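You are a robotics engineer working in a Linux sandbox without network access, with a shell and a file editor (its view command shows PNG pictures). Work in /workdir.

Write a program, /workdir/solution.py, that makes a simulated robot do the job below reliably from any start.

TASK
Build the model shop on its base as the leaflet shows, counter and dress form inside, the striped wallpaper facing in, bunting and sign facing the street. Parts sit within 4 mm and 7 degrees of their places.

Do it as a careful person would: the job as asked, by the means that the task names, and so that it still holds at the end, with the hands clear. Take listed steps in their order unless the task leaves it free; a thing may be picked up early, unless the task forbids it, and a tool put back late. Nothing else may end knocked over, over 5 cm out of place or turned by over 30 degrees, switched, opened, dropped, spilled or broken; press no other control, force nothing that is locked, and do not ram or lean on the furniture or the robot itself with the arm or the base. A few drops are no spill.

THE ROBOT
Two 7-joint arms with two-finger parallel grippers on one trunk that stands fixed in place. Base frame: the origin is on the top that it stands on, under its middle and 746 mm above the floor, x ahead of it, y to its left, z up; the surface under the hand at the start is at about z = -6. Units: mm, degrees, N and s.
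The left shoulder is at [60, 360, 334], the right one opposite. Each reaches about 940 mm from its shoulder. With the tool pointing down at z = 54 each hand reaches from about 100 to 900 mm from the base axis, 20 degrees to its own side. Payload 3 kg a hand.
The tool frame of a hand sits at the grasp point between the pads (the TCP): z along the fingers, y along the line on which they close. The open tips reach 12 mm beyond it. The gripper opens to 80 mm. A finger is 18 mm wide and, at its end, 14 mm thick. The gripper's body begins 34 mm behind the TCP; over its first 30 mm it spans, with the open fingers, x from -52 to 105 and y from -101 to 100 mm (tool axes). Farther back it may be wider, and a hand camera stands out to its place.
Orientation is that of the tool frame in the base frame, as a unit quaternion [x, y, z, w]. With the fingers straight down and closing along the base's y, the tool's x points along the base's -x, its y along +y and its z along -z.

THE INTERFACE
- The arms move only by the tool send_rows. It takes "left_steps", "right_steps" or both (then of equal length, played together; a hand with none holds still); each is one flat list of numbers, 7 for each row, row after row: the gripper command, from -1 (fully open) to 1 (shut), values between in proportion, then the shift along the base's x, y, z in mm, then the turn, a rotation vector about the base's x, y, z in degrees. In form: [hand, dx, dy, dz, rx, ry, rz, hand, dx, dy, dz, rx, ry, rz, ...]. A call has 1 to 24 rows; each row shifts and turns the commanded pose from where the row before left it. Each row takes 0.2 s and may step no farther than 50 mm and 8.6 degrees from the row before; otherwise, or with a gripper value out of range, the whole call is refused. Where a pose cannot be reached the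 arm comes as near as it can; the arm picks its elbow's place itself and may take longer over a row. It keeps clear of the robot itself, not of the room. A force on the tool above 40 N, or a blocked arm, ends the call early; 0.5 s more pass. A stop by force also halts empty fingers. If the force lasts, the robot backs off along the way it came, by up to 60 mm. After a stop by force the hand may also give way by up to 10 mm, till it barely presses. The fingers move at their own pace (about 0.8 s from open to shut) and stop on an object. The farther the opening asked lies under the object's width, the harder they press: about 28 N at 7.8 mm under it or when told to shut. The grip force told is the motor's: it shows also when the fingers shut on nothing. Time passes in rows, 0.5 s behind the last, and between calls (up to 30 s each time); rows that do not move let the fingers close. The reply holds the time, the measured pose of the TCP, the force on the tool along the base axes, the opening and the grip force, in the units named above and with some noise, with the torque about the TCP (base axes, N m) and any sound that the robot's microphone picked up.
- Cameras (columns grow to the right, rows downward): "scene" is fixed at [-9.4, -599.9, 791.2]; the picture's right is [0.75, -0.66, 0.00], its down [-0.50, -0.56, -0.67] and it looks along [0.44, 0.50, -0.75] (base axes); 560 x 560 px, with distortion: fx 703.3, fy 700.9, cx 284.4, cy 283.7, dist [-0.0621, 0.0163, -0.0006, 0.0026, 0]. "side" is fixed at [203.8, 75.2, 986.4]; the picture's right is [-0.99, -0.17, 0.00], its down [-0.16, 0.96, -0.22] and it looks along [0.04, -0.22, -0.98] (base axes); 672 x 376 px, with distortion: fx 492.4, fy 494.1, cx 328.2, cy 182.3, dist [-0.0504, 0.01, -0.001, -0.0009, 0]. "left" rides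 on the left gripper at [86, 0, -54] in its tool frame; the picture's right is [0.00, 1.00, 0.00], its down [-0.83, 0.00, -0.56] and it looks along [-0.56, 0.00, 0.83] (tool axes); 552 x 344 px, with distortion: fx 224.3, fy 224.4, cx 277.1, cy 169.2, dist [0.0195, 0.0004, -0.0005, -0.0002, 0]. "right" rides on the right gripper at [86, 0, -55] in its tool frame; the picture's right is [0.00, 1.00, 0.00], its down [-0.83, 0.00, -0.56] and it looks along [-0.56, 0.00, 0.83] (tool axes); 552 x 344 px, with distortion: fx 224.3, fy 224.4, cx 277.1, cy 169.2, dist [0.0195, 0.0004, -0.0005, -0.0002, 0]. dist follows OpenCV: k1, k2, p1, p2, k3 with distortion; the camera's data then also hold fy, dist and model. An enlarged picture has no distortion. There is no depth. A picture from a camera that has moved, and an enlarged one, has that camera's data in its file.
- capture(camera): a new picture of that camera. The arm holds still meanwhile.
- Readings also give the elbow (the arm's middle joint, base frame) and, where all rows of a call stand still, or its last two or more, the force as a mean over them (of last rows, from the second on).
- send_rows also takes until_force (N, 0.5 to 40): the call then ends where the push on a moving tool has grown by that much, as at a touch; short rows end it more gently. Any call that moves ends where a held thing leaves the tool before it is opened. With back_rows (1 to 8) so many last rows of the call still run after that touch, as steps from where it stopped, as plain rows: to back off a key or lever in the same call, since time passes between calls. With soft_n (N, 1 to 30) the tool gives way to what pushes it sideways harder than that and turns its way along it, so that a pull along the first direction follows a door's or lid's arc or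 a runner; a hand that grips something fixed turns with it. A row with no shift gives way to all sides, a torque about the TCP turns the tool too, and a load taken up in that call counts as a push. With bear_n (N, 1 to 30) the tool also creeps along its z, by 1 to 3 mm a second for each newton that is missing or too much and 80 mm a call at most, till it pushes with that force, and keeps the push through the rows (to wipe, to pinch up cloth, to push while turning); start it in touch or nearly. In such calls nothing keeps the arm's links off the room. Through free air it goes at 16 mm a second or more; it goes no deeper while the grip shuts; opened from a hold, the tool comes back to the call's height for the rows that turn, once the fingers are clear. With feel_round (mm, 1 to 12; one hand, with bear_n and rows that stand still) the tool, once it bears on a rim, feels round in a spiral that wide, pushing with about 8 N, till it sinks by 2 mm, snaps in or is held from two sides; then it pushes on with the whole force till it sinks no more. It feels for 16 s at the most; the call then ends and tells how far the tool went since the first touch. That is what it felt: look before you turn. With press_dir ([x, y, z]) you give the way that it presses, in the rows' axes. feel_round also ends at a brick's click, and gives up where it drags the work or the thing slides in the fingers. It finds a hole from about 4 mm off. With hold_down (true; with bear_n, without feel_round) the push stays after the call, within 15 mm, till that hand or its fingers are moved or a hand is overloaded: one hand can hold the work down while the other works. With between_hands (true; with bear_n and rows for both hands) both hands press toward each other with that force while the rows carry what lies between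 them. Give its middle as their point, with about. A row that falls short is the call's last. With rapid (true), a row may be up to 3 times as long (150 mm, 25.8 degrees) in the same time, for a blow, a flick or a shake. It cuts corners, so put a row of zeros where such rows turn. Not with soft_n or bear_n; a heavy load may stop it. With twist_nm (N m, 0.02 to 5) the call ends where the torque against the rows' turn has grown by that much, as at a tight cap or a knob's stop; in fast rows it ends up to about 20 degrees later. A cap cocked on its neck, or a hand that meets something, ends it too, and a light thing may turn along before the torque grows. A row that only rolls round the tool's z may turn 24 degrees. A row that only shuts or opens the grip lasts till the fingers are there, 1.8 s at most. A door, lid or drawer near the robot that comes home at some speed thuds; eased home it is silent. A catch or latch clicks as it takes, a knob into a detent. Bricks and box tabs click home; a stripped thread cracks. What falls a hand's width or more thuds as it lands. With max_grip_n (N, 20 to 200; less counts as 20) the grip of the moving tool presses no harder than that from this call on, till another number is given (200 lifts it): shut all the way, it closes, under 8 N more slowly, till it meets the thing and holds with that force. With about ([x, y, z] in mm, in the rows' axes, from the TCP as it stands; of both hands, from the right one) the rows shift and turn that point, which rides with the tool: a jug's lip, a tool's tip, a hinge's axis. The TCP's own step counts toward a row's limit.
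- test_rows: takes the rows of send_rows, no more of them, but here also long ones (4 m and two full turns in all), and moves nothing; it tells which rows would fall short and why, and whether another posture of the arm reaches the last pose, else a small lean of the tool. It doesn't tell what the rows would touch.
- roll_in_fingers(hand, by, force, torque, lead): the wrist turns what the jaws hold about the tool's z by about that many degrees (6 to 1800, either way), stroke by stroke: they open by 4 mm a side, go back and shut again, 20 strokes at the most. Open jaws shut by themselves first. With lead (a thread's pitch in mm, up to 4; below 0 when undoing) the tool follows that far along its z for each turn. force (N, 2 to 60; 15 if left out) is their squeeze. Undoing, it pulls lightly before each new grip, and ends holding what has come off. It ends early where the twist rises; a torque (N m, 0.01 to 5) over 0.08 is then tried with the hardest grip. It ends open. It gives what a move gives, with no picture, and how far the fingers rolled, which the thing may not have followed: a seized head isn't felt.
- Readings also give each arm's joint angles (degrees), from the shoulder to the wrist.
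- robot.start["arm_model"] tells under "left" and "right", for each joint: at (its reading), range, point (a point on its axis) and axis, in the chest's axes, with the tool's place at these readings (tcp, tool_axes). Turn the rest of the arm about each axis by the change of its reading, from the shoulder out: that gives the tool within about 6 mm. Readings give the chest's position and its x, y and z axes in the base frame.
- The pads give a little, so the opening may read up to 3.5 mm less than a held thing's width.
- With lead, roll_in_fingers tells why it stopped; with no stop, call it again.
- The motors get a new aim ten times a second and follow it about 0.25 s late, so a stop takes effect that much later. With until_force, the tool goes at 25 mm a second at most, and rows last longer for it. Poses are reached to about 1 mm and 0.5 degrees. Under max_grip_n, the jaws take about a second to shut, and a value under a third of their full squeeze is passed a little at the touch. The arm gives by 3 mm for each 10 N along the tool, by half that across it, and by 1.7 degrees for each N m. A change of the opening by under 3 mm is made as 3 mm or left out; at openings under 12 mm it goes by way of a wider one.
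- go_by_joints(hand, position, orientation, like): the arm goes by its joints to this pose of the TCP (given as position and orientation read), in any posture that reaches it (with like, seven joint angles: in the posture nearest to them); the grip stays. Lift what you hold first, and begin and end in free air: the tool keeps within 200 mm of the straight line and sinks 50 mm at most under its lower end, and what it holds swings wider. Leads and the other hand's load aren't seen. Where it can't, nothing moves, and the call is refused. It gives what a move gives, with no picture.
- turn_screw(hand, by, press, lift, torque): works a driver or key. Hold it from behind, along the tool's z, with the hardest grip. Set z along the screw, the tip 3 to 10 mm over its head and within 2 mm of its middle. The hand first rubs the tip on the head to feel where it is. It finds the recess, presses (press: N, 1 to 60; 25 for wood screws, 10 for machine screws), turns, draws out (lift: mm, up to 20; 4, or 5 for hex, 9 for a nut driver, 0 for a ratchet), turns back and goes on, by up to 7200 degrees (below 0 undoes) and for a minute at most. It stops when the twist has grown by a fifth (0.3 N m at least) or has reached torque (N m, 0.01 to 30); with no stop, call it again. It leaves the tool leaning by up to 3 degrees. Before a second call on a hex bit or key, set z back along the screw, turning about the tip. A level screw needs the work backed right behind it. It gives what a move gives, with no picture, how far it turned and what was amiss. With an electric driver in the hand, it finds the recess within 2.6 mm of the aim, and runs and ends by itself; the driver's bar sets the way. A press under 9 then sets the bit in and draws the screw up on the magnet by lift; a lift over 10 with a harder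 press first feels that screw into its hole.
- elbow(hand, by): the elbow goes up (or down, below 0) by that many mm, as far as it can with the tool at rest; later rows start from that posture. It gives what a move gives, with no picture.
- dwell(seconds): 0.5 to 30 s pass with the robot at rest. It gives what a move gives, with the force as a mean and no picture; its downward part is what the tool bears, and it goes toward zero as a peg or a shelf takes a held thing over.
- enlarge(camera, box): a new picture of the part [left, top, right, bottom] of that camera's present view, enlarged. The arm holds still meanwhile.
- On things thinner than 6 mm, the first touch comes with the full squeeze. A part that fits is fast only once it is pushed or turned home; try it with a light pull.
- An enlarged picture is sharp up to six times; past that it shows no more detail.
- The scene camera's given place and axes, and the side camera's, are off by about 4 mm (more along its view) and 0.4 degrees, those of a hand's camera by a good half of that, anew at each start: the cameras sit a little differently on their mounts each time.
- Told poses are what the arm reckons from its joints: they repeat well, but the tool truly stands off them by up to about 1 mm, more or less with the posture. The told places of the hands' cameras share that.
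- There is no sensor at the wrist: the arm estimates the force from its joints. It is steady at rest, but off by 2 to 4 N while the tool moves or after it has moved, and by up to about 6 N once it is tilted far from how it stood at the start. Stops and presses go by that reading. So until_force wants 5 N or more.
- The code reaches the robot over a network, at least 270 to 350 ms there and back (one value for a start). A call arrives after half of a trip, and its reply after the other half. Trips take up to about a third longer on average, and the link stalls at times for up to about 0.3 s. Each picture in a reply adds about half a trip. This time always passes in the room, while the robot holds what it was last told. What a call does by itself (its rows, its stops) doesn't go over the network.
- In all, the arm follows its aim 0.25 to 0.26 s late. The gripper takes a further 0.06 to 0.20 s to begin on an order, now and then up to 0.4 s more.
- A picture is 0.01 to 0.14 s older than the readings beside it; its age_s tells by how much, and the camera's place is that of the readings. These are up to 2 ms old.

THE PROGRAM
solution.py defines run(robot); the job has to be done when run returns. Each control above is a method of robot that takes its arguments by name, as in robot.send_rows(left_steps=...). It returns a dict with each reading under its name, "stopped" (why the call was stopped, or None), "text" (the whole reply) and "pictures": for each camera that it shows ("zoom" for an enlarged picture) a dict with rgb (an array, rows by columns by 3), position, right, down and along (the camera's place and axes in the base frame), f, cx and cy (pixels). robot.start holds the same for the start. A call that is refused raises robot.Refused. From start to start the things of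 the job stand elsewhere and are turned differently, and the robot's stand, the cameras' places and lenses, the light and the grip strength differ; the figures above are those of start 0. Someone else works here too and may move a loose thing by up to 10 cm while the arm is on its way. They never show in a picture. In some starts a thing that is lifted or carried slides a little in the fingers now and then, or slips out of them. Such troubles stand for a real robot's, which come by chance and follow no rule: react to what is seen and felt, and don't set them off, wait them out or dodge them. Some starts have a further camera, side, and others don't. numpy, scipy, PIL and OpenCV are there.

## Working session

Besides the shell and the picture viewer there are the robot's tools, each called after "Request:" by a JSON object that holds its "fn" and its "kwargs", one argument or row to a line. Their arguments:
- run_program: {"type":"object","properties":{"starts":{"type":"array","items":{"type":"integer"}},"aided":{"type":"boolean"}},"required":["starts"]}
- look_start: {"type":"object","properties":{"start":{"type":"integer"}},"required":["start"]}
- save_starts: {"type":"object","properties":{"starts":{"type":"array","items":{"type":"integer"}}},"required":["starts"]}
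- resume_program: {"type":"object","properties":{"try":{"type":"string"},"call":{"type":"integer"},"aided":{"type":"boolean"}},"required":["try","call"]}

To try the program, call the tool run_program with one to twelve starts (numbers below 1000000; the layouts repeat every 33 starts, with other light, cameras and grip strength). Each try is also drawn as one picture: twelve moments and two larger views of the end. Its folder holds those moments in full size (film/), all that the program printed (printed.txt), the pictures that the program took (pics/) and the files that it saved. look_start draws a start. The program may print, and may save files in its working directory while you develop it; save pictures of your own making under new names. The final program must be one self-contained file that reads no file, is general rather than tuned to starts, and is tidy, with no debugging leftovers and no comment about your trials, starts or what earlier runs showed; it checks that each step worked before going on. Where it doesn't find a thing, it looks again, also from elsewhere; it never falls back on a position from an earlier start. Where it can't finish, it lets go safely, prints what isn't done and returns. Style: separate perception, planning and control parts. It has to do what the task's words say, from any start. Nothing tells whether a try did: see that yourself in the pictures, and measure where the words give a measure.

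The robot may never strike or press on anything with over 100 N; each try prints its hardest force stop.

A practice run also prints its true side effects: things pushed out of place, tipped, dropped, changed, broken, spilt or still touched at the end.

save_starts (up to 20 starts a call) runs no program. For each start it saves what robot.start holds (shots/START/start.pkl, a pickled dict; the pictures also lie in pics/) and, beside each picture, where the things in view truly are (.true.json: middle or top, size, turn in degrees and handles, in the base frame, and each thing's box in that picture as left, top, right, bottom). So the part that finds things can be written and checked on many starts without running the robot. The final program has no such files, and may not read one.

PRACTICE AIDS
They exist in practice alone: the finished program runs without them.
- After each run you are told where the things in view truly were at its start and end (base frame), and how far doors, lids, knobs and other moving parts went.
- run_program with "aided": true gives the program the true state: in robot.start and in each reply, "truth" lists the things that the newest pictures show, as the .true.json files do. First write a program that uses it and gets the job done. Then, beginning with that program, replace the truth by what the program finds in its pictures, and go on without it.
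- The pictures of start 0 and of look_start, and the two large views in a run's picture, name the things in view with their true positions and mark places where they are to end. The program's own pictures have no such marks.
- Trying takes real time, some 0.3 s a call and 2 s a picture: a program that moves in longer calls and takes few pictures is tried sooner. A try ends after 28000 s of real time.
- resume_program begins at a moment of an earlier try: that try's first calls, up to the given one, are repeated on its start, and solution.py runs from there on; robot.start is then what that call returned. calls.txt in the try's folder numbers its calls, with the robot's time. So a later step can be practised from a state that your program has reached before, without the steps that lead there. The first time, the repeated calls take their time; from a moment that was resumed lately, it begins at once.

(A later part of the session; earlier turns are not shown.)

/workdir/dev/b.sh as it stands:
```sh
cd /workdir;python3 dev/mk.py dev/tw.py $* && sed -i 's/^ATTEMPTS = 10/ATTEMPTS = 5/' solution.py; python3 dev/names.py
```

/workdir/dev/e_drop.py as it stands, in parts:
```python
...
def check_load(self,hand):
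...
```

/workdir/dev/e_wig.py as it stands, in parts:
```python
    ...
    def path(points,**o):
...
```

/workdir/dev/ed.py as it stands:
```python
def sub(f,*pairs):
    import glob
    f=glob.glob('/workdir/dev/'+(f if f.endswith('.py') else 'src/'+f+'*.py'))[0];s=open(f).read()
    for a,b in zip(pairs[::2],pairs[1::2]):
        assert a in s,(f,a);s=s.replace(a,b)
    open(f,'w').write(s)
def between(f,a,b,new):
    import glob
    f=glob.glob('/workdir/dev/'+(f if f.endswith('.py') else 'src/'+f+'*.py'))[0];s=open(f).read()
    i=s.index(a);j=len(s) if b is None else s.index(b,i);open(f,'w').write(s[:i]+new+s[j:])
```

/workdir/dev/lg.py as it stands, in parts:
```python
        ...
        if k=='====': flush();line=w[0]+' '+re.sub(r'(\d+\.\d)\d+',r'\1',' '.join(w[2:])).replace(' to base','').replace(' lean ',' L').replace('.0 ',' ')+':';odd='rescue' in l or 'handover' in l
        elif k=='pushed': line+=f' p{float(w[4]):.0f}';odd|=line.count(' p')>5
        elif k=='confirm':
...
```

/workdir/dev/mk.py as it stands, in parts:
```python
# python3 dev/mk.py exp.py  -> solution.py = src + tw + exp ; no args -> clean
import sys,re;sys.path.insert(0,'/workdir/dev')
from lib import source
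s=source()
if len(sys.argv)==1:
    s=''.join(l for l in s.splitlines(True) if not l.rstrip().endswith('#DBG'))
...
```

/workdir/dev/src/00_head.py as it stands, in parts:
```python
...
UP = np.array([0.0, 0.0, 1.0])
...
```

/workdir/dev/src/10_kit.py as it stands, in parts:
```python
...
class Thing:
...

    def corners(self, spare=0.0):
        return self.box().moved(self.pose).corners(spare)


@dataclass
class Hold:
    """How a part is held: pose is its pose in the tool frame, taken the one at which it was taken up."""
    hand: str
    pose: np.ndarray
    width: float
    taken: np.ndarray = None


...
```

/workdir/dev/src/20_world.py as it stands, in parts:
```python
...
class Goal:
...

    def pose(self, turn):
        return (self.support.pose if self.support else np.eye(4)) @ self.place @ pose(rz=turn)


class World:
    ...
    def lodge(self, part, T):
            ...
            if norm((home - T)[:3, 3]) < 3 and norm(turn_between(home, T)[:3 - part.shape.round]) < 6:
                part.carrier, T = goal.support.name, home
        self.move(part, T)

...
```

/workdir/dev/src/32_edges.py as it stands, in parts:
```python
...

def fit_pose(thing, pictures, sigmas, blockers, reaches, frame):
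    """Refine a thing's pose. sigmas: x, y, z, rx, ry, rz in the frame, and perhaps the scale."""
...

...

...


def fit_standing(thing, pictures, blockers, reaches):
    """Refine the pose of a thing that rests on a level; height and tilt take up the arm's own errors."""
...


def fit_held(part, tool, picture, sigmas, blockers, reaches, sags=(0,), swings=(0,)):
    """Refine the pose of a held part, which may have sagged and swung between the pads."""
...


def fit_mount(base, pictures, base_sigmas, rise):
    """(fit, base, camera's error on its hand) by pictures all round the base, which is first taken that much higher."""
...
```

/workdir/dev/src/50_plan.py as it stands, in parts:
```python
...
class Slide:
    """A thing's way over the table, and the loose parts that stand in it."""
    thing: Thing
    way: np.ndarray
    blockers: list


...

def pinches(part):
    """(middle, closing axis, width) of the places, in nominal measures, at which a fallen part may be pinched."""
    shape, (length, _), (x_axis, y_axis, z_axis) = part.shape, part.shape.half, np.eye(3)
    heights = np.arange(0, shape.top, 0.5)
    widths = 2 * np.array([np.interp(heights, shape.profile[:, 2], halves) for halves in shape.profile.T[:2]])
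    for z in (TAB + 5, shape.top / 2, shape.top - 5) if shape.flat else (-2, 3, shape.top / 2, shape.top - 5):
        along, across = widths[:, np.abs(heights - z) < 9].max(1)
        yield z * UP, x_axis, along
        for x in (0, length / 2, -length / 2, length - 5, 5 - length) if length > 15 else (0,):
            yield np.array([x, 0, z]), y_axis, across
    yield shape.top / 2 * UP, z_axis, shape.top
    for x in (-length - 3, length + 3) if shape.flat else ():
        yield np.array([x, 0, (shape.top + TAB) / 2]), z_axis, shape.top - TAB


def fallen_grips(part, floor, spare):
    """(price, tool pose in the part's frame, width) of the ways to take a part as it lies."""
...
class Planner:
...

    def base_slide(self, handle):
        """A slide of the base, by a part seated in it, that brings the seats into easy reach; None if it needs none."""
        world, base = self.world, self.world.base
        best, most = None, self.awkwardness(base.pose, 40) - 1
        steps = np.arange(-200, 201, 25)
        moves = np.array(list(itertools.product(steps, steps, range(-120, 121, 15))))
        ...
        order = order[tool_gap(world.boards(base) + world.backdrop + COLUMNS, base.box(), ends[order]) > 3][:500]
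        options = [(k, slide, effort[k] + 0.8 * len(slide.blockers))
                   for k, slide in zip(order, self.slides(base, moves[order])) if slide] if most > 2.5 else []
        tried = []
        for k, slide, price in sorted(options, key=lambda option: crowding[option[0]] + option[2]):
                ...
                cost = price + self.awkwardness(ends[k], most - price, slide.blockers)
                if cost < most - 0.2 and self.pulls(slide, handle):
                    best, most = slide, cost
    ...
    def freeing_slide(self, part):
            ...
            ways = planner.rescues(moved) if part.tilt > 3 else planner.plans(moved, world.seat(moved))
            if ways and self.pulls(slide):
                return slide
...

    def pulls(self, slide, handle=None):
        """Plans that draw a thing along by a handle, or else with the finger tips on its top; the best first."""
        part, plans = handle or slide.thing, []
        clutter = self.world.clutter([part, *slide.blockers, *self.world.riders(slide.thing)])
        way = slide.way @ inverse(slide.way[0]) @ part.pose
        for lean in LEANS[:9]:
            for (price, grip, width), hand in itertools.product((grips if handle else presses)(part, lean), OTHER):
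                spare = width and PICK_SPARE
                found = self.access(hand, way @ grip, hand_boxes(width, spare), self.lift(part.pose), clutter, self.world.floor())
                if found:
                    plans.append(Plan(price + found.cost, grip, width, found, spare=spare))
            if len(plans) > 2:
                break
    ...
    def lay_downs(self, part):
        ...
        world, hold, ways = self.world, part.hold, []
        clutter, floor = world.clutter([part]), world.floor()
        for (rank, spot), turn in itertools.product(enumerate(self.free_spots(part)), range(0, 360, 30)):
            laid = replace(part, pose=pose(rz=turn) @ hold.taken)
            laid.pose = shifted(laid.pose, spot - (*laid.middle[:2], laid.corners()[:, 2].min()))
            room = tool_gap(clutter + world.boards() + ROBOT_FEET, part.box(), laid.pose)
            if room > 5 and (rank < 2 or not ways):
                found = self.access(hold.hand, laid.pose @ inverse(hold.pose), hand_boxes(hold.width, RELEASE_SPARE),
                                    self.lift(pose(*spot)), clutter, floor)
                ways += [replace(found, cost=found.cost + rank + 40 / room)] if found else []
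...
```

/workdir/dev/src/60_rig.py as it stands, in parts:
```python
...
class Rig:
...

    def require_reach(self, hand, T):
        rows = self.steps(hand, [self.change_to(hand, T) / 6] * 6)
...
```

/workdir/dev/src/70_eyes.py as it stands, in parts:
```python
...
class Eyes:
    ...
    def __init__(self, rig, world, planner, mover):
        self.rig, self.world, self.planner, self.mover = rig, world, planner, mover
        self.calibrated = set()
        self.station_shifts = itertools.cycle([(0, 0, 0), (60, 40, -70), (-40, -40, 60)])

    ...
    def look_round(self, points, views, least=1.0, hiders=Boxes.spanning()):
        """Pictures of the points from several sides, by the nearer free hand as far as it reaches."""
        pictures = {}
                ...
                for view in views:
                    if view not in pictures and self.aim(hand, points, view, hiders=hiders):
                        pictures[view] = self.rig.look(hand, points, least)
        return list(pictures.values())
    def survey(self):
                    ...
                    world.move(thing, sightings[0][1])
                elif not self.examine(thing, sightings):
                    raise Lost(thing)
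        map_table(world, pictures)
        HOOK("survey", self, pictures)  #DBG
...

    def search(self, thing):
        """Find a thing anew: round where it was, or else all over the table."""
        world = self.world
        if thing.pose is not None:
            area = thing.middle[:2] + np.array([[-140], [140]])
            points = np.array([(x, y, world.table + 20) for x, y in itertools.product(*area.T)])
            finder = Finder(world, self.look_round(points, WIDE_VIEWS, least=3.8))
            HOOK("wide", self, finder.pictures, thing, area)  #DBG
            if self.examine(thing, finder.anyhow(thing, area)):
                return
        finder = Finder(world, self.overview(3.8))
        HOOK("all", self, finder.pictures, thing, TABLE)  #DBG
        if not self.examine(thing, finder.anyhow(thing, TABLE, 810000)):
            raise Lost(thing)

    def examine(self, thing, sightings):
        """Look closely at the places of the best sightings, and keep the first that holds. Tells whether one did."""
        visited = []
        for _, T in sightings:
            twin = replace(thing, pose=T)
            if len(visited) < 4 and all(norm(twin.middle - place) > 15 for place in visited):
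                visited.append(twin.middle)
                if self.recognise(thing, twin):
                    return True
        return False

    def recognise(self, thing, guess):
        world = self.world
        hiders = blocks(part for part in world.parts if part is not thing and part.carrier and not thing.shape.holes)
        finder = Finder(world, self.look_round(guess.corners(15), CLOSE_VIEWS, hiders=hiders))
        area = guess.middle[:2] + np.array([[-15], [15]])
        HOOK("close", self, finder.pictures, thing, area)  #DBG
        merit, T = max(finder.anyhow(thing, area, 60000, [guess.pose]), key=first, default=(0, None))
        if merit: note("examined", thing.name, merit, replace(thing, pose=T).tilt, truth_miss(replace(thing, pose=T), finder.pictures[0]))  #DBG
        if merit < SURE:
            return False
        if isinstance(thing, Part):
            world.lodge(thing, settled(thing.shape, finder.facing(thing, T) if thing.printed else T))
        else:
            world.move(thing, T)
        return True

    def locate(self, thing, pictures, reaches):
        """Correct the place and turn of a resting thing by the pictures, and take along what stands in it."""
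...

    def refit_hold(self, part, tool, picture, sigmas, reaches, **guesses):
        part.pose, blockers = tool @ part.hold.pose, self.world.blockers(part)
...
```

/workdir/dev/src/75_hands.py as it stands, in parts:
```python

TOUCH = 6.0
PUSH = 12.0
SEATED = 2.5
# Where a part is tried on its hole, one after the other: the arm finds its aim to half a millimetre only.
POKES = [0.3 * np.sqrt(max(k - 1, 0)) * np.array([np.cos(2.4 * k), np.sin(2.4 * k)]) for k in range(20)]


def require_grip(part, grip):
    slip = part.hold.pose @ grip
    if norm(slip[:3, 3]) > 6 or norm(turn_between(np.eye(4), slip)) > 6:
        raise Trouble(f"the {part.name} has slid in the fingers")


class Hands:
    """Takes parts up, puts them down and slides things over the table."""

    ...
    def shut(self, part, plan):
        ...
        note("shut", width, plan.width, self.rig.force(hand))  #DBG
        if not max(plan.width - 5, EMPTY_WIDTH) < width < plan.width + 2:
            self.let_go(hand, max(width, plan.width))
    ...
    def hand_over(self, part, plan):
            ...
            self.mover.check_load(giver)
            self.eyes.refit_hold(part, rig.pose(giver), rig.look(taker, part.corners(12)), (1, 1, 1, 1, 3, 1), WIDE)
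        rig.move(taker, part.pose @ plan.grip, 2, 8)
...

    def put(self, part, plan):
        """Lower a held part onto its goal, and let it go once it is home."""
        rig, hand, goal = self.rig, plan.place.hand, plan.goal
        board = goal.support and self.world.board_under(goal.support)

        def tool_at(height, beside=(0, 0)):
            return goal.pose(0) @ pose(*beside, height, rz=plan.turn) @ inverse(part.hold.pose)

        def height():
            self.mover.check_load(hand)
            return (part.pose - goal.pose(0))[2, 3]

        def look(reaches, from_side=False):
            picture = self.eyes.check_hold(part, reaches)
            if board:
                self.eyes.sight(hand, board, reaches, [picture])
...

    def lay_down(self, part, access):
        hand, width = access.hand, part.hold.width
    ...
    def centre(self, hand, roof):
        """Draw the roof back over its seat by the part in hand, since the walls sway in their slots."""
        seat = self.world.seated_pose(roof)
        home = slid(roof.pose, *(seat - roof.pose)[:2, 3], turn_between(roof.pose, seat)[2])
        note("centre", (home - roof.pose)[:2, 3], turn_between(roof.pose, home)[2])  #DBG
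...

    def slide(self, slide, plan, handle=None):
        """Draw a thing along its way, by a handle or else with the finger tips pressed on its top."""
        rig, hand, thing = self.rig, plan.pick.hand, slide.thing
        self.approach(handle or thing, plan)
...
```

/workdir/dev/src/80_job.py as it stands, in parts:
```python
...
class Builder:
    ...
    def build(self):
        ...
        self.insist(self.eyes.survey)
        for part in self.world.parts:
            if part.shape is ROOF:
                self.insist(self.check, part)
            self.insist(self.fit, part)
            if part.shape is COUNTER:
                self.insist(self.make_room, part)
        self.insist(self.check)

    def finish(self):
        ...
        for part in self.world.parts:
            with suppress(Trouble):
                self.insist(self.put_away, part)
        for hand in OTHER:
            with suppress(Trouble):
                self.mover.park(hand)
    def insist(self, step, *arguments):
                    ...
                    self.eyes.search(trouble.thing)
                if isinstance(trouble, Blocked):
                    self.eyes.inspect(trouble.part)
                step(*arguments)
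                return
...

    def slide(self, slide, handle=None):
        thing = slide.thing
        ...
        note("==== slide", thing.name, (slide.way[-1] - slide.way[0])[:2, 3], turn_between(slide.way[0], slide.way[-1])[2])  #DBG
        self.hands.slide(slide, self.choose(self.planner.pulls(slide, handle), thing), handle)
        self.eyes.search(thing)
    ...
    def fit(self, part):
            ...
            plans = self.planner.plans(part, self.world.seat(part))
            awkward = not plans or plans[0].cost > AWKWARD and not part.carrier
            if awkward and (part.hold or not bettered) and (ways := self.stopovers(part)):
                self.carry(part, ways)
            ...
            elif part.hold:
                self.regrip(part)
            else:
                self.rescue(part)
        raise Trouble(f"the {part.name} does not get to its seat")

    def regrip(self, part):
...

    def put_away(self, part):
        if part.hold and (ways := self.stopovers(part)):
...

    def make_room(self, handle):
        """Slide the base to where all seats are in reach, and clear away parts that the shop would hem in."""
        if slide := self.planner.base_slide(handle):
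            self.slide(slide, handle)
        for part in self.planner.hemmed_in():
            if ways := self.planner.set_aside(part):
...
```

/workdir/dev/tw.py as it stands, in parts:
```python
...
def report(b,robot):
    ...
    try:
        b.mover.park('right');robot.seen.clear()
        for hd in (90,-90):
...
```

```bash
cd /workdir && cp -r dev/src dev/src_bak32 && cat > tmp/p1.py <<'E'
import sys;sys.path.insert(0,'/workdir/dev')
from ed import *
between('32_','def fit_pose(','def fit_standing(','''def fit_pose(thing, pictures, sigmas, blockers, reaches, frame, shake=0.0):
    """Refine a thing's pose.

    sigmas: x, y, z, rx, ry, rz in the frame; shake: how far off the places of the pictures but the first may be.
    """
    start = inverse(frame) @ thing.pose
    spin = start[:3, 2] * thing.shape.round
    shaken = [(picture, picture.told) for picture in pictures[1:] if shake]

    def place(values):
        thing.pose = frame @ pose(*values[:3], *(values[3:6] - spin * (spin @ values[3:6]))) @ start
        for (picture, told), error in zip(shaken, values[6:].reshape(-1, 3)):
            picture.told = shifted(told, error)

    sigmas = np.r_[np.maximum(sigmas, 1e-4), np.full(3 * len(shaken), shake)]
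    fit = fit_edges([(thing, picture, blockers) for picture in pictures], place, sigmas, reaches)
    for picture, told in shaken:
        picture.told = told
    return fit


''')
between('32_','def fit_held(','def fit_mount(','''def fit_held(part, tool, pictures, sigmas, blockers, reaches, sags=(0,), swings=(0,)):
    """Refine the pose of a held part, which may have sagged and swung between the pads, and rolled if it is round."""
    pads = tool @ pose(z=PAD_MIDDLE, ry=np.degrees(np.arctan2(tool[2, 0], tool[2, 2])))
    deepest = min(tool_gap(blockers, part.box(), part.pose), 0) - 2
    slips = [pose(z=-sag, ry=swing) for sag, swing in itertools.product(sags, swings)]
    slips += [pose(rx=roll) for roll in (-6, 6, -13, 13) if part.shape.round]
    guesses, found = [pads @ slip @ inverse(pads) @ part.pose for slip in slips] + [tool @ part.hold.first], []
    for part.pose in guesses:
        loose = (0, 0, 1.5 * bool(found), 2.0 * part.shape.round, 0, 0)
        fit = fit_pose(part, pictures, np.maximum(sigmas, loose), blockers, reaches, pads, shake=0.5)
        if not found or tool_gap(blockers, part.box(), part.pose) > deepest:
            found.append((fit.support - 12 * bool(found), fit, part.pose))
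    _, fit, part.pose = max(found, key=first)
    if fit is not found[0][1]: note("SAG", found[0][0], fit.support)  #DBG
    return fit


''')
sub('10_','''    """How a part is held: pose is its pose in the tool frame, taken the one at which it was taken up."""
    hand: str
    pose: np.ndarray
    width: float
    taken: np.ndarray = None
''','''    """How a part is held.

    pose: its pose in the tool frame, which began as first; taken: its pose on the table before it was taken up.
    setbacks: how often it has failed to go home from this hold.
    """
    hand: str
    pose: np.ndarray
    width: float
    taken: np.ndarray = None
    setbacks: int = 0

    def __post_init__(self):
        self.first = self.pose
''','''    def corners(self, spare=0.0):
        return self.box().moved(self.pose).corners(spare)
''','''    def corners(self, spare=0.0):
        return self.box().moved(self.pose).corners(spare)

    def vertices(self):
        return apply(self.pose, self.shape.rings.reshape(-1, 3) * self.scale)
''')
sub('20_','''    def pose(self, turn):
        return (self.support.pose if self.support else np.eye(4)) @ self.place @ pose(rz=turn)
''','''    def pose(self, turn=0.0):
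        return (self.support.pose if self.support else np.eye(4)) @ self.place @ pose(rz=turn)
''','part.carrier, T = goal.support.name, home','part.carrier, T = goal.support.name, goal.pose() if part.shape.round else home')
between('50_','def pinches(part):','def fallen_grips(','''def pinches(part):
    """(middle, closing axis, width) of the places, in nominal measures, at which a fallen part may be pinched."""
    shape, (length, width), (x_axis, y_axis, z_axis) = part.shape, part.shape.half, np.eye(3)
    for z in (TAB + 5, shape.top / 2, shape.top - 5) if shape.flat else (-2, 3, shape.top / 2, shape.top - 5):
        yield z * UP, x_axis, 2 * length
        for x in (0, length / 2, -length / 2, length - 5, 5 - length) if length > 15 else (0,):
            yield np.array([x, 0, z]), y_axis, 2 * width
    yield shape.top / 2 * UP, z_axis, shape.top
    for x in (-length - 3, length + 3) if shape.flat else ():
        yield np.array([x, 0, (shape.top + TAB) / 2]), z_axis, shape.top - TAB


''')
sub('50_','''        clutter, floor = world.clutter([part]), world.floor()
        for (rank, spot), turn in''','''        clutter, floor, tool = world.clutter([part]), world.floor(), hand_boxes(hold.width, RELEASE_SPARE)
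        for (rank, spot), turn in''','''            laid.pose = shifted(laid.pose, spot - (*laid.middle[:2], laid.corners()[:, 2].min()))
''','''            lowest = min(laid.vertices()[:, 2].min(), tool.moved(laid.pose @ inverse(hold.pose)).corners(1.5)[:, 2].min())
            laid.pose = shifted(laid.pose, spot - (*laid.middle[:2], lowest))
''','''self.access(hold.hand, laid.pose @ inverse(hold.pose), hand_boxes(hold.width, RELEASE_SPARE),
                                    self.lift(pose(*spot)), clutter, floor)''','''self.access(hold.hand, laid.pose @ inverse(hold.pose), tool, self.lift(pose(*spot)), clutter, floor)''')
sub('60_','''    def require_reach(''','''    def follow(self, hand, poses, touch):
        """Go through the places of these poses, a row to each, and stop at that force. Tells whether it was stopped."""
        start = self.aim[hand]
        places = np.array([start, *poses])[:, :3, 3]
        rows = np.pad(np.diff(places, axis=0), ((0, 0), (0, 3)))
        self.reply = self.robot.send_rows(**self.steps(hand, rows), until_force=touch)
        self.aim[hand] = shifted(start, (self.pose(hand)[:3, 3] if self.stop else places[-1]) - places[0])
        return bool(self.stop)

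    def require_reach(''')
between('70_','    def refit_hold(',None,'''    def refit_hold(self, part, tool, pictures, sigmas, reaches, **guesses):
        """Correct how a part sits in the fingers, if the pictures show it well enough. Tells whether they did."""
        part.pose, blockers = tool @ part.hold.pose, self.world.blockers(part)
        fit = fit_held(part, tool, pictures, sigmas, blockers, reaches, **guesses)
        for picture in pictures: shot(part, picture, blockers, fit)  #DBG
        if len(pictures) > 1: note("inspected", fit.share, (part.pose - tool @ part.hold.pose)[:3, 3], turn_between(tool @ part.hold.pose, part.pose))  #DBG
        if sure := fit.share > 0.42:
            part.hold.pose = inverse(tool) @ part.pose
        part.pose = tool @ part.hold.pose
        return sure

    def check_hold(self, part, picture, reaches):
        """See in its own hand's picture how a part sits. A panel shows its edge alone, and nothing along its face."""
        side_on = not part.shape.flat and not blindness(picture.tool, part.pose, self.world.clutter([part]))
        sigmas = (1.2, 0.4, 0.7, 0.3, 3, 0.5) if side_on else (1.2, 0.4, 0, 0.3, 0.5, 0.5)
        if part.shape.flat:
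            sigmas = (0, 0.4, 0, 0.3, 0, 0.5)
        sags = range(0, 13, 3) if side_on else [0]
        return self.refit_hold(part, picture.tool, [picture], sigmas, reaches, sags=sags)

    def inspect(self, part, board=None, swings=(0, -10, 10, -25, 25)):
        """Have the other hand's camera see from two sides how a held part hangs, and stands to a board."""
        rig, hand = self.rig, part.hold.hand
        self.mover.check_load(hand)
        watcher, pictures = OTHER[hand], [rig.look(hand, part.corners(12))]
        back, across = rig.joints(watcher), yaw_of(rig.pose(hand) @ pose(rz=90))
        for side in (-45, 45):
            wishes = [(across + side, 30, 260), (across + side + 180, 30, 260)]
            if part.tilt > 30:
                wishes += [(side / 2, 15, 260), (2 * side, 15, 260)]
            if self.aim(watcher, part.vertices(), *wishes, hiders=self.world.blockers(part)):
                pictures.append(rig.look(watcher, part.corners(max(swings)), most=6))
                if board:
                    self.align(pictures[-1], board, rig.look(watcher, board.corners(6)))
        if len(pictures) < 3: note("NOVIEW", len(pictures))  #DBG
        self.mover.check_load(hand)
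        if len(pictures) > 1:
            self.refit_hold(part, pictures[0].tool, pictures, (3, 0.4, 3, 0.3, 6, 0.5), WIDE,
                            sags=(0, -6, 6, 12, 18), swings=swings)
        self.mover.go(watcher, back)
''')
between('75_','\nTOUCH = 6.0','def require_grip','''
TOUCH = 6.0
PUSH = 12.0
SEATED = 2.5
# (x, y, height over a hole's rim) along a way down that circles, since the arm finds its aim to half a millimetre only.
SPIRAL = np.array([(1.5 * np.cos(0.9 * k), 1.5 * np.sin(0.9 * k), 1 - 0.17 * k) for k in range(21)]
                  + [(0, 0, -3), (0, 0, -4)])
AIMS = np.array([(0, 0), (0, 0), (0, 0), (0.7, 0.7), (0, 0), (-0.7, -0.7)])


''')
sub('75_','''class Hands:
''','''class Insertion:
    """Brings a held part from above its goal down into it."""

    def __init__(self, hands, part, plan):
        self.rig, self.mover, self.eyes = hands.rig, hands.mover, hands.eyes
        self.part, self.plan, self.hand, self.goal = part, plan, plan.place.hand, plan.goal
        self.board = self.goal.support and hands.world.board_under(self.goal.support)
        clutter, _ = hands.planner.surroundings(part)
        self.blind = not part.shape.flat and blindness(self.tool_at(0), self.goal.pose(), clutter)

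    def tool_at(self, height, beside=(0, 0)):
        """The tool's pose that puts the part this high over its goal."""
        return self.goal.pose() @ pose(*beside, height, rz=self.plan.turn) @ inverse(self.part.hold.pose)

    def height(self):
        self.mover.check_load(self.hand)
        return (self.part.pose - self.goal.pose())[2, 3]

    def look(self, reaches, from_side):
        """See how the part sits in the fingers, and where its goal is."""
        self.mover.check_load(self.hand)
        picture = self.rig.look(self.hand, self.part.corners(12))
        sure = self.eyes.check_hold(self.part, picture, reaches)
        if self.board:
            self.eyes.sight(self.hand, self.board, reaches, [picture])
        if from_side or not (sure or self.part.shape.flat):
            self.eyes.inspect(self.part, self.board)
        require_grip(self.part, self.plan.grip)

    def line_up(self):
        """Bring the part straight over its goal; gives the tool's pose there."""
        self.look(WIDE, from_side=not self.board)
        self.rig.require_reach(self.hand, self.tool_at(0))
        self.rig.move(self.hand, self.tool_at(self.height(), (0, self.goal.sidestep)))
        return self.tool_at(self.height())

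    def lower(self):
        """Bring the part down, and try it on its hole until it is home."""
        rig, hand, goal = self.rig, self.hand, self.goal
        for gap, step in ((25, 5), (5, 2.5)):
            if rig.move(hand, self.tool_at(goal.entry + gap, (0, goal.sidestep)), step, 8):
                note("blocked at", self.height())  #DBG
                raise Blocked(self.part)
        for count, beside in enumerate(AIMS if self.board else AIMS[:1]):
            if count:
                rig.move(hand, shifted(rig.aim[hand], (goal.entry + 3 - self.height()) * UP), 2.5)
            self.look(WIDE if count else NARROW, from_side=self.board and count % 2 == 0 and (count or self.blind))
            self.push(beside, circling=count > 0)
            note("pushed", count, TOUCH, self.height(), (inverse(goal.pose(0)) @ self.part.pose)[:2, 3])  #DBG
            if abs(self.height()) < SEATED * (1 if self.board else 2):
                return
        raise Blocked(self.part)

    def push(self, beside, circling):
        rig, hand, entry = self.rig, self.hand, self.goal.entry
        rig.move(hand, self.tool_at(entry + 3, beside), 2, 8)
        if not (circling and rig.follow(hand, [self.tool_at(entry + at[2], beside + at[:2]) for at in SPIRAL], 10)):
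            rig.move(hand, self.tool_at(-4, beside), 1, TOUCH)
        if 1 < self.height() < entry - SEATED:
            rig.move(hand, shifted(rig.aim[hand], -(self.height() + 5) * UP), 1.2, PUSH)


class Hands:
''')
between('75_','    def put(self','    def lay_down(','''    def put(self, part, plan):
        """Lower a held part onto its goal, and let it go once it is home."""
        hand, goal, insertion = plan.place.hand, plan.goal, Insertion(self, part, plan)
        self.arrive(plan.place)
        self.way_out[hand] = insertion.line_up()
        insertion.lower()
        if isinstance(insertion.board, Part):
            self.centre(hand, insertion.board)
        self.let_go(hand, plan.width)
        part.pose, part.carrier = goal.pose(0 if part.shape.round else plan.turn), goal.support and goal.support.name
        self.withdraw()
        self.eyes.sight(hand, part, WIDE)
        self.eyes.confirm(part, [self.rig.look(hand, part.corners(8))])

''')
sub('75_','''        if not max(plan.width - 5, EMPTY_WIDTH) < width < plan.width + 2:''','''        if not max(0 if part.shape.round else 0.6 * plan.width - 2, EMPTY_WIDTH) < width < plan.width + 2:''',
'rig.look(taker, part.corners(12)), (1, 1, 1, 1, 3, 1), WIDE)','[rig.look(taker, part.corners(12))], (1, 1, 1, 1, 3, 1), WIDE)',
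'''        seat = self.world.seated_pose(roof)
''','''        self.eyes.sight(hand, roof, WIDE)
        seat = self.world.seated_pose(roof)
''')
sub('80_','''                if isinstance(trouble, Blocked):
''','''                if isinstance(trouble, Blocked):
                    trouble.part.hold.setbacks += 1
''','''            awkward = not plans or plans[0].cost > AWKWARD and not part.carrier
''','''            awkward = not plans or plans[0].cost > AWKWARD and not part.carrier or part.hold and part.hold.setbacks > 1
''')
sub('tw.py',"        b.mover.park('right');robot.seen.clear()","        b.hands.withdraw();b.mover.park('right');robot.seen.clear()")
E
python3 tmp/p1.py && bash dev/b.sh && grep -h "fit.*\(wall\|window\|gate\|sign\)" runs/028*/log.txt | awk '{split($4,a,"/");printf "%s ",a[1]"/"a[2]}' | cut -c1-900
```

```text
0.86/62 0.95/62 0.88/70 1.00/55 0.99/32 0.90/30 0.78/55 0.81/55 0.96/52 0.81/54 0.67/54 0.91/62 0.95/59 0.98/59 0.97/49 0.99/35 0.98/52 0.94/73 0.88/26 0.89/35 0.75/28 1.00/36 0.90/36 0.70/62 0.61/56 0.55/47 0.98/56 0.99/30 0.95/42 0.81/55 0.79/55 0.96/34 0.94/49 1.00/51 0.96/34 0.91/43 0.86/73 0.89/73 0.96/41 0.92/55 0.97/39 1.00/26 0.78/55 0.84/55 0.98/52 0.76/58 0.84/58 1.00/34 0.95/59 0.97/59 0.98/43 0.90/44 0.77/32 0.83/60 0.92/34 0.94/30 1.00/36 0.59/34 0.87/26 0.83/62 0.67/63 0.94/34 0.81/68 1.00/30 0.93/42 0.84/49 0.86/49 1.00/46 0.67/48 0.68/32 1.00/46 0.80/50 0.98/54 1.00/57 0.98/57 0.92/67 0.98/55 0.97/32 0.88/26 0.82/55 0.77/55 0.92/52 0.89/65 0.87/65 0.97/59 0.95/59 0.93/59 0.94/56 0.96/33 0.84/61 0.97/80 1.00/26 1.00/29 0.56/34 1.00/43 0.95/35 0.68/59 0.54/79 0.48/39 0.97/55 0.87/42 0.93/49 0.94/49 1.00/46 0.96/29 1.00/46 0.90/34 0.64/54 0.97/62 0.89/62 0.78/70 0.99/55 0.96
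```

```bash
cd /workdir && cat > tmp/p2.py <<'E'
import sys;sys.path.insert(0,'/workdir/dev')
from ed import *
between('70_','    def search(self','    def locate(','''    def search(self, thing):
        """Find a thing anew: round where it was, or else all over the table."""
        world, found = self.world, []
        if thing.pose is not None:
            area = thing.middle[:2] + np.array([[-140], [140]])
            points = np.array([(x, y, world.table + 20) for x, y in itertools.product(*area.T)])
            finder = Finder(world, self.look_round(points, WIDE_VIEWS, least=3.8))
            HOOK("wide", self, finder.pictures, thing, area)  #DBG
            found = self.examine(thing, finder.anyhow(thing, area))
        if max(map(first, found), default=0) < SURE:
            finder = Finder(world, self.overview(3.8))
            HOOK("all", self, finder.pictures, thing, TABLE)  #DBG
            found += self.examine(thing, finder.anyhow(thing, TABLE, 810000))
        self.accept(thing, found)

    def examine(self, thing, sightings):
        """New sightings, from close looks at the places of the best ones, up to the first that is sure."""
        visited, found = [], []
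        for _, T in sightings:
            twin = replace(thing, pose=T)
            if len(visited) == 4 or max(map(first, found), default=0) >= SURE:
                break
            if all(norm(twin.middle - place) > 15 for place in visited):
                visited.append(twin.middle)
                found += self.close_look(thing, twin)
        return found

    def close_look(self, thing, guess):
        """The best sighting near a guess, if there is any."""
        world = self.world
        hiders = blocks(part for part in world.parts if part is not thing and part.carrier and not thing.shape.holes)
        finder = Finder(world, self.look_round(guess.corners(15), CLOSE_VIEWS, hiders=hiders))
        area = guess.middle[:2] + np.array([[-15], [15]])
        HOOK("close", self, finder.pictures, thing, area)  #DBG
        found = finder.anyhow(thing, area, 60000, [guess.pose])[:1]
        for merit, T in found: note("examined", thing.name, merit, replace(thing, pose=T).tilt, truth_miss(replace(thing, pose=T), finder.pictures[0]))  #DBG
        return [(merit, finder.facing(thing, T) if thing.shape.flat else T) for merit, T in found]

    def accept(self, thing, sightings):
        """Take the best sighting for true; after searches in vain, also a less clear one."""
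        merit, T = max(sightings, key=first, default=(0, None))
        if merit < SURE - 0.06 * min(self.vain_searches, 3):
            self.vain_searches += 1
            raise Lost(thing)
        self.vain_searches = 0
        if isinstance(thing, Part):
            self.world.lodge(thing, settled(thing.shape, T))
        else:
            self.world.move(thing, T)

''')
sub('70_','''                elif not self.examine(thing, sightings):
                    raise Lost(thing)
''','''                else:
                    self.accept(thing, self.examine(thing, sightings))
''','self.calibrated = set()\n','self.calibrated, self.vain_searches = set(), 0\n',
'''                    if view not in pictures and self.aim(hand, points, view, hiders=hiders):
''','''                    wish = np.add(view, (wrap(45 * self.vain_searches, 115), 0, 0))
                    if view not in pictures and self.aim(hand, points, wish, hiders=hiders):
''','''        """Pictures of the points from several sides, by the nearer free hand as far as it reaches."""''','''        """Pictures of the points from several sides, from others after a search in vain; by the nearer free hand."""''')
sub('50_','''    """A thing's way over the table, and the loose parts that stand in it."""
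    thing: Thing
    way: np.ndarray
    blockers: list
''','''    """A thing's way over the table, the loose parts that stand in it, and the part by which it is drawn, if any."""
    thing: Thing
    way: np.ndarray
    blockers: list
    handle: Part = None
''','''    def base_slide(self, handle):''','''    def base_slide(self):''',
'''        best, most = None, self.awkwardness(base.pose, 40) - 1
''','''        handles = [world.things[name] for name in ("counter", "long wall", "roof") if world.things[name].placed]
        best, most = None, self.awkwardness(base.pose, 40) - 1
        if most < 2.5 or not handles:
            return None
''','''        options = [(k, slide, effort[k] + 0.8 * len(slide.blockers))
                   for k, slide in zip(order, self.slides(base, moves[order])) if slide] if most > 2.5 else []
''','''        options = [(k, replace(slide, handle=handles[-1]), effort[k] + 0.8 * len(slide.blockers))
                   for k, slide in zip(order, self.slides(base, moves[order])) if slide]
''','self.pulls(slide, handle):','self.pulls(slide):','''    def pulls(self, slide, handle=None):''','''    def pulls(self, slide):''',
'''        part, plans = handle or slide.thing, []
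        clutter = self.world.clutter([part, *slide.blockers, *self.world.riders(slide.thing)])
        way = slide.way @ inverse(slide.way[0]) @ part.pose
        for lean in LEANS[:9]:
            for (price, grip, width), hand in itertools.product((grips if handle else presses)(part, lean), OTHER):
                spare = width and PICK_SPARE
                found = self.access(hand, way @ grip, hand_boxes(width, spare), self.lift(part.pose), clutter, self.world.floor())
                if found:
                    plans.append(Plan(price + found.cost, grip, width, found, spare=spare))
''','''        world, part, plans = self.world, slide.handle or slide.thing, []
        riders = [rider for rider in world.riders(slide.thing) if rider is not part]
        around = world.clutter([part, *slide.blockers, *riders]), world.floor()
        way, holds = slide.way @ inverse(slide.way[0]) @ part.pose, grips if slide.handle else presses
        for lean in LEANS[:9]:
            for (price, grip, width), hand in itertools.product(holds(part, lean), OTHER):
                spare = width and PICK_SPARE
                tool = hand_boxes(width, spare)
                if tool_gap(blocks(riders), tool, part.pose @ grip) > 1.2:
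                    found = self.access(hand, way @ grip, tool, self.lift(part.pose), *around)
                    plans += [Plan(price + found.cost, grip, width, found, spare=spare)] if found else []
''')
sub('75_','''    def slide(self, slide, plan, handle=None):''','''    def slide(self, slide, plan):''','rig, hand, thing = self.rig, plan.pick.hand, slide.thing','rig, hand, thing, handle = self.rig, plan.pick.hand, slide.thing, slide.handle')
sub('80_','def slide(self, slide, handle=None):','def slide(self, slide):','self.planner.pulls(slide, handle), thing), handle)','self.planner.pulls(slide), thing))',
'''            awkward = not plans or plans[0].cost > AWKWARD and not part.carrier or part.hold and part.hold.setbacks > 1
            if awkward and (part.hold or not bettered) and (ways := self.stopovers(part)):
''','''            awkward = not plans or plans[0].cost > AWKWARD or part.hold and part.hold.setbacks > 1
            if awkward and not (bettered or part.carrier) and (ways := self.stopovers(part)):
''','''                self.regrip(part)
            else:
''','''                self.regrip(part)
            elif part.tilt < 3 and (slide := self.planner.base_slide()):
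                self.slide(slide)
            else:
''','''    def make_room(self, handle):''','''    def make_room(self):''','''        if slide := self.planner.base_slide(handle):
            self.slide(slide, handle)
''','''        self.empty_hands()
        if slide := self.planner.base_slide():
            self.slide(slide)
''','''                self.insist(self.make_room, part)
''','''                with suppress(Trouble):
                    self.insist(self.make_room)
                self.insist(self.empty_hands)
''','''        for part in self.world.parts:
            with suppress(Trouble):
                self.insist(self.put_away, part)
''','''        with suppress(Trouble):
            self.insist(self.empty_hands)
''')
between('80_','    def put_away(','    def make_room(','''    def empty_hands(self):
        for part in filter(None, map(self.world.held, OTHER)):
            if ways := self.stopovers(part):
                self.carry(part, ways)
            else:
                self.hands.lay_down(part, self.choose(self.planner.lay_downs(part), part))

''')
E
python3 tmp/p2.py && bash dev/b.sh; grep -n "base_slide\|pulls(" dev/*.py | head; cat dev/feas.sh
```

```text
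dev/feas.py:26:            out.append(f'[{P.awkwardness(W.base.pose,40):.1f}]');t1=time.time();r=P.base_slide(p)
cd /workdir;(python3 dev/feas.py $(seq 0 2 32) > tmp/f0.txt 2>&1 & python3 dev/feas.py $(seq 1 2 32) > tmp/f1.txt 2>&1; wait); sort -n tmp/f0.txt tmp/f1.txt
```

Request:
{"fn": "run_program", "kwargs": {
  "starts": [10,18,11,12,13],
  "aided": true
}}

```text
start 10: the program ran to its end; ended at 1344 s after 767 calls; force stops 0; side effects: none; picture: runs/033_start10/film.png
truly, at the start (base frame, mm): shop base middle [272.0, -303.0, 1.0], turned 161.0 degrees; shop counter middle [304.0, -466.0, 9.0], turned -18.0 degrees; dress form stand middle [330.0, 13.0, 15.0], turned -123.0 degrees; dress form middle [539.0, -286.0, 10.0], turned -114.0 degrees; long shop wall middle [437.0, -97.0, 37.0], turned -90.0 degrees; short shop wall middle [308.0, -54.0, 37.0], turned -90.0 degrees; short shop wall middle [351.0, -140.0, 37.0], turned -90.0 degrees; gate panel middle [351.0, -59.0, 37.0], turned -90.0 degrees; window panel middle [394.0, -97.0, 37.0], turned -90.0 degrees; shop roof middle [440.0, -420.0, 3.0], turned -82.0 degrees; shop sign middle [265.0, -64.0, 15.0], turned -90.0 degrees; chimney middle [130.0, -457.0, 10.0], turned 117.0 degrees; rose pot middle [362.0, -549.0, 9.0], turned 20.0 degrees; rose pot middle [232.0, -566.0, 9.0], turned 157.0 degrees; street lamp middle [265.0, -140.0, 40.0], turned -90.0 degrees; book page middle [439.0, -698.0, 7.0], turned -88.0 degrees
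truly, at the end (base frame, mm): shop base middle [274.0, -274.0, 1.0], turned 149.0 degrees; shop counter middle [285.0, -310.0, 14.0], turned -32.0 degrees; dress form stand middle [241.0, -277.0, 20.0], turned 78.0 degrees; dress form middle [241.0, -277.0, 43.0], turned 163.0 degrees; long shop wall middle [250.0, -313.0, 37.0], turned 149.0 degrees; short shop wall middle [322.0, -328.0, 37.0], turned 59.0 degrees; short shop wall middle [203.0, -256.0, 37.0], turned -121.0 degrees; gate panel middle [314.0, -295.0, 37.0], turned 149.0 degrees; window panel middle [252.0, -258.0, 37.0], turned 149.0 degrees; shop roof middle [262.0, -292.0, 78.0], turned 149.0 degrees; shop sign middle [280.0, -284.0, 94.0], turned 149.0 degrees; chimney middle [212.0, -273.0, 94.0], turned -121.0 degrees; rose pot middle [306.0, -254.0, 13.0], turned -108.0 degrees; rose pot middle [355.0, -283.0, 13.0], turned -100.0 degrees; street lamp middle [228.0, -205.0, 40.0], turned -48.0 degrees; book page middle [248.0, -703.0, 7.0], turned -88.0 degrees
BAD [] 0

start 18: the program ran to its end; ended at 1049 s after 639 calls; force stops 0; side effects: none; picture: runs/033_start18/film.png
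truly, at the start (base frame, mm): shop base middle [183.0, -159.0, 5.0], turned 162.0 degrees; shop counter middle [238.0, -277.0, 13.0], turned 1.0 degrees; dress form stand middle [173.0, 163.0, 18.0], turned -100.0 degrees; dress form middle [311.0, -99.0, 13.0], turned -164.0 degrees; long shop wall middle [422.0, 97.0, 40.0], turned -82.0 degrees; short shop wall middle [293.0, 121.0, 40.0], turned -82.0 degrees; short shop wall middle [345.0, 44.0, 40.0], turned -82.0 degrees; gate panel middle [334.0, 122.0, 40.0], turned -82.0 degrees; window panel middle [381.0, 91.0, 40.0], turned -82.0 degrees; shop roof middle [478.0, -235.0, 7.0], turned -165.0 degrees; shop sign middle [253.0, 106.0, 18.0], turned -82.0 degrees; chimney middle [450.0, -136.0, 13.0], turned -15.0 degrees; rose pot middle [476.0, -308.0, 12.0], turned -79.0 degrees; rose pot middle [320.0, -244.0, 12.0], turned -147.0 degrees; street lamp middle [263.0, 32.0, 42.0], turned -82.0 degrees; shop leaflet middle [677.0, -159.0, 128.0], turned -90.0 degrees
truly, at the end (base frame, mm): shop base middle [187.0, -158.0, 5.0], turned 162.0 degrees; shop counter middle [205.0, -190.0, 17.0], turned -18.0 degrees; dress form middle [156.0, -168.0, 45.0], turned -152.0 degrees; long shop wall middle [173.0, -200.0, 40.0], turned 162.0 degrees; short shop wall middle [244.0, -199.0, 39.0], turned 72.0 degrees; short shop wall middle [116.0, -157.0, 39.0], turned -108.0 degrees; gate panel middle [229.0, -170.0, 39.0], turned 162.0 degrees; window panel middle [163.0, -147.0, 39.0], turned 162.0 degrees; shop roof middle [180.0, -178.0, 79.0], turned 162.0 degrees; shop sign middle [195.0, -167.0, 95.0], turned 162.0 degrees; chimney middle [129.0, -171.0, 95.0], turned -108.0 degrees; rose pot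 middle [265.0, -149.0, 17.0], turned -103.0 degrees; rose pot middle [213.0, -132.0, 17.0], turned -117.0 degrees; street lamp middle [129.0, -103.0, 42.0], turned -35.0 degrees; spacer strip middle [224.0, -737.0, 10.0], turned 2.0 degrees; spacer strip middle [222.0, -694.0, 10.0], turned 2.0 degrees
BAD [] 0

start 11: the program ran to its end; ended at 926 s after 557 calls; force stops 0; side effects: none; picture: runs/033_start11/film.png
truly, at the start (base frame, mm): shop base middle [349.0, -192.0, 1.0], turned -85.0 degrees; shop counter middle [501.0, -152.0, 10.0], turned 172.0 degrees; dress form stand middle [203.0, 50.0, 16.0], turned 33.0 degrees; dress form middle [457.0, -321.0, 11.0], turned 75.0 degrees; long shop wall middle [459.0, 47.0, 40.0], turned -88.0 degrees; short shop wall middle [319.0, 89.0, 40.0], turned -88.0 degrees; short shop wall middle [368.0, -2.0, 40.0], turned -88.0 degrees; gate panel middle [365.0, 85.0, 40.0], turned -88.0 degrees; window panel middle [413.0, 46.0, 40.0], turned -88.0 degrees; shop roof middle [276.0, -434.0, 3.0], turned 169.0 degrees; shop sign middle [273.0, 77.0, 16.0], turned -88.0 degrees; chimney middle [440.0, -372.0, 10.0], turned -46.0 degrees; rose pot middle [248.0, -178.0, 9.0], turned -44.0 degrees; rose pot middle [359.0, -321.0, 9.0], turned -108.0 degrees; street lamp middle [276.0, -5.0, 43.0], turned -88.0 degrees; book page middle [447.0, -564.0, 7.0], turned -86.0 degrees
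truly, at the end (base frame, mm): shop base middle [348.0, -190.0, 1.0], turned -86.0 degrees; shop counter middle [372.0, -157.0, 15.0], turned -85.0 degrees; dress form stand middle [371.0, -217.0, 21.0], turned -12.0 degrees; dress form middle [371.0, -217.0, 46.0], turned 75.0 degrees; long shop wall middle [396.0, -187.0, 40.0], turned -86.0 degrees; short shop wall middle [365.0, -114.0, 40.0], turned -176.0 degrees; short shop wall middle [376.0, -264.0, 40.0], turned 4.0 degrees; gate panel middle [341.0, -142.0, 40.0], turned -86.0 degrees; window panel middle [347.0, -220.0, 40.0], turned -85.0 degrees; shop roof middle [370.0, -189.0, 84.0], turned -86.0 degrees; shop sign middle [353.0, -177.0, 102.0], turned -86.0 degrees; chimney middle [385.0, -244.0, 101.0], turned 4.0 degrees; rose pot middle [309.0, -175.0, 15.0], turned -40.0 degrees; rose pot middle [304.0, -113.0, 15.0], turned 107.0 degrees; street lamp middle [315.0, -273.0, 43.0], turned 95.0 degrees; spacer strip middle [260.0, -725.0, 5.0], turned 4.0 degrees
BAD [] 0

start 12: the program ran to its end; ended at 1091 s after 669 calls; force stops 0; side effects: none; picture: runs/033_start12/film.png
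truly, at the start (base frame, mm): shop base middle [341.0, -212.0, 0.0], turned -74.0 degrees; shop counter middle [321.0, -356.0, 8.0], turned -153.0 degrees; dress form stand middle [210.0, -273.0, 14.0], turned 96.0 degrees; dress form middle [323.0, -427.0, 9.0], turned -173.0 degrees; long shop wall middle [331.0, -14.0, 36.0], turned -86.0 degrees; short shop wall middle [200.0, 21.0, 36.0], turned -86.0 degrees; short shop wall middle [248.0, -62.0, 36.0], turned -86.0 degrees; gate panel middle [243.0, 19.0, 36.0], turned -86.0 degrees; window panel middle [288.0, -17.0, 36.0], turned -86.0 degrees; shop roof middle [515.0, -372.0, 2.0], turned 71.0 degrees; shop sign middle [157.0, 8.0, 14.0], turned -86.0 degrees; chimney middle [186.0, -183.0, 9.0], turned -10.0 degrees; rose pot middle [331.0, -511.0, 8.0], turned -145.0 degrees; rose pot middle [212.0, -225.0, 8.0], turned -74.0 degrees; street lamp middle [162.0, -68.0, 39.0], turned -86.0 degrees; book cover middle [373.0, -629.0, 7.0], turned -84.0 degrees
truly, at the end (base frame, mm): shop base middle [367.0, -214.0, 0.0], turned -177.0 degrees; shop counter middle [397.0, -237.0, 13.0], turned -177.0 degrees; dress form stand middle [342.0, -234.0, 19.0], turned 113.0 degrees; dress form middle [342.0, -234.0, 42.0], turned -147.0 degrees; long shop wall middle [369.0, -259.0, 36.0], turned -177.0 degrees; short shop wall middle [438.0, -230.0, 36.0], turned 94.0 degrees; short shop wall middle [299.0, -239.0, 36.0], turned -86.0 degrees; gate panel middle [413.0, -208.0, 36.0], turned -176.0 degrees; window panel middle [340.0, -212.0, 36.0], turned -176.0 degrees; shop roof middle [368.0, -234.0, 77.0], turned -176.0 degrees; shop sign middle [379.0, -219.0, 93.0], turned -176.0 degrees; chimney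 middle [316.0, -247.0, 93.0], turned 3.0 degrees; rose pot middle [382.0, -178.0, 13.0], turned -82.0 degrees; rose pot middle [439.0, -175.0, 13.0], turned 28.0 degrees; street lamp middle [290.0, -182.0, 39.0], turned 3.0 degrees; spacer strip middle [279.0, -738.0, 5.0], turned 6.0 degrees
BAD [] 0

start 13: the program ran to its end; ended at 1128 s after 688 calls; force stops 0; side effects: none; picture: runs/033_start13/film.png
truly, at the start (base frame, mm): shop base middle [321.0, -118.0, 3.0], turned -88.0 degrees; shop counter middle [210.0, -306.0, 12.0], turned -84.0 degrees; dress form stand middle [419.0, 246.0, 18.0], turned 167.0 degrees; dress form middle [168.0, -185.0, 13.0], turned -176.0 degrees; long shop wall middle [411.0, 99.0, 41.0], turned -83.0 degrees; short shop wall middle [270.0, 128.0, 41.0], turned -83.0 degrees; short shop wall middle [326.0, 43.0, 41.0], turned -83.0 degrees; gate panel middle [316.0, 129.0, 41.0], turned -83.0 degrees; window panel middle [366.0, 94.0, 41.0], turned -83.0 degrees; shop roof middle [463.0, -207.0, 5.0], turned 63.0 degrees; shop sign middle [226.0, 113.0, 18.0], turned -83.0 degrees; chimney middle [361.0, -242.0, 12.0], turned 159.0 degrees; rose pot middle [311.0, -247.0, 11.0], turned 108.0 degrees; rose pot middle [273.0, -347.0, 11.0], turned 129.0 degrees; street lamp middle [236.0, 33.0, 44.0], turned -83.0 degrees; shop leaflet middle [669.0, -75.0, 122.0], turned -83.0 degrees
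truly, at the end (base frame, mm): shop base middle [318.0, -119.0, 3.0], turned 154.0 degrees; shop counter middle [334.0, -156.0, 17.0], turned 153.0 degrees; dress form stand middle [284.0, -125.0, 23.0], turned 120.0 degrees; dress form middle [283.0, -125.0, 47.0], turned -165.0 degrees; long shop wall middle [296.0, -162.0, 41.0], turned 154.0 degrees; short shop wall middle [374.0, -171.0, 41.0], turned 64.0 degrees; short shop wall middle [242.0, -106.0, 41.0], turned -116.0 degrees; gate panel middle [363.0, -137.0, 41.0], turned 154.0 degrees; window panel middle [294.0, -103.0, 41.0], turned 154.0 degrees; shop roof middle [308.0, -139.0, 85.0], turned 154.0 degrees; shop sign middle [326.0, -129.0, 102.0], turned 154.0 degrees; chimney middle [254.0, -123.0, 101.0], turned -116.0 degrees; rose pot middle [350.0, -94.0, 16.0], turned -137.0 degrees; rose pot middle [405.0, -121.0, 16.0], turned 148.0 degrees; street lamp middle [264.0, -49.0, 44.0], turned -11.0 degrees; spacer strip middle [237.0, -736.0, 7.0], turned 2.0 degrees
BAD [] 0
```

```bash
cd /workdir && sed -i 's/P.base_slide(p)/P.base_slide()/' dev/feas.py && sed -i "s/line.count(' p')>5/line.count(' p')>2/" dev/lg.py && python3 dev/lg.py '033*'; cat runs/033*/log.txt | awk '$2=="pushed"{n[$3]++; if($5<2.5&&$5>-2.5)s[$3]++}END{for(k in n)print k,s[k]"/"n[k]}' | sort | paste -s
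```

```text
# 033_start10
169 counter right 4.2 L-30.0: ^211 p7 p8 p8 p1
386 stand left 1.5 L12.0: ^409 <SAG 0.49 18.40> [025_sta 0.63/71 (-1,-1,-3 t6)] <stand has slid in fingers>
419 stand left 0.5 L13.8: <SAG 10.0 66.0> <stand has slid in fingers>
611 right wall left 2 L12.0: ^627 p8 <SAG 33.26 51.68> p-0
845 chimney right 11.2 L-58 to None: ^869 <NOVIEW 2> p-0
1019 lamp left 0.7 L0.0: ^1036 p10 p10 [155_lam 0.81/118 (-1,-2,-2 t0)] p0
1104 left pot right 6.2 L-22.0: ^1125 p8 p8 p-0
1201 middle pot right 5.2 L30.0: ^1222 <SAG 48.09 65.08> p8 p6 p-0 a0.59
# 033_start11
386 left wall left 0.9 L0.0: ^402 <SAG 30.93 50.30> p0
519 gate left 0.7 L0.0: ^534 <SAG 33.50 46.61> p1
712 lamp left 1.3 L0.0: ^728 <SAG -27.93 79.79> [130_lam 0.84/116 (2,0,-2 t1)] p2
818 middle pot left 6.5 L30.0: ^844 <SAG 40.17 53.46> p8 p-0
# 033_start12
154 counter left 2 L12.0: [002_cou 0.01/128 (43,-36,-0 t0)] <counter LOST> w5 c6 E:coun 1.05 t0
683 gate left 1.1 L0.0: ^698 <SAG 41.0 57.42> p0
986 middle pot right 7.1 L30.0: ^1011 p7 p-0 a0.59
# 033_start13
 c3 E:left 0.96 t0 S:stan 0.72/0.42 c4 E:stan 0.81 t1
434 long wall left 0.7 L0.0: ^448 [036_lon 0.65/66 (2,-1,-15 t0)] <blocked at 22.89> <long wall does not go home> <SAG -66.69 244.60>
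505 left wall right 1.6 L0.0: ^529 [050_lef 0.52/55 (1,1,-20 t1)] <blocked at 28.09> <left wall does not go home> <SAG 17.07 183.37>
672 gate right 1.1 L0.0: ^692 p7 p0 [093_dre 0.43/125]
1050 middle pot left 5.2 L30.0: ^1066 p-0 [174_win 0.43/54] c:wind0.43
# 033_start18
749 lamp left 0.9 L0.0: ^764 <SAG -23.73 102.63> p10 p10 p-0
834 left pot left 3.5 L30.0: ^851 <SAG 37.12 49.18> p7 p-0
890 middle pot right 3.6 L30.0: [154_mid 0.08/249 (48,80,-1 t0)] <middle pot LOST> w5 c6 E:midd 0.99 t0
961 middle pot right 3.6 L30.0: ^980 p7 p-0
0 51/72	1 16/21	2 4/5	3 1/1
```

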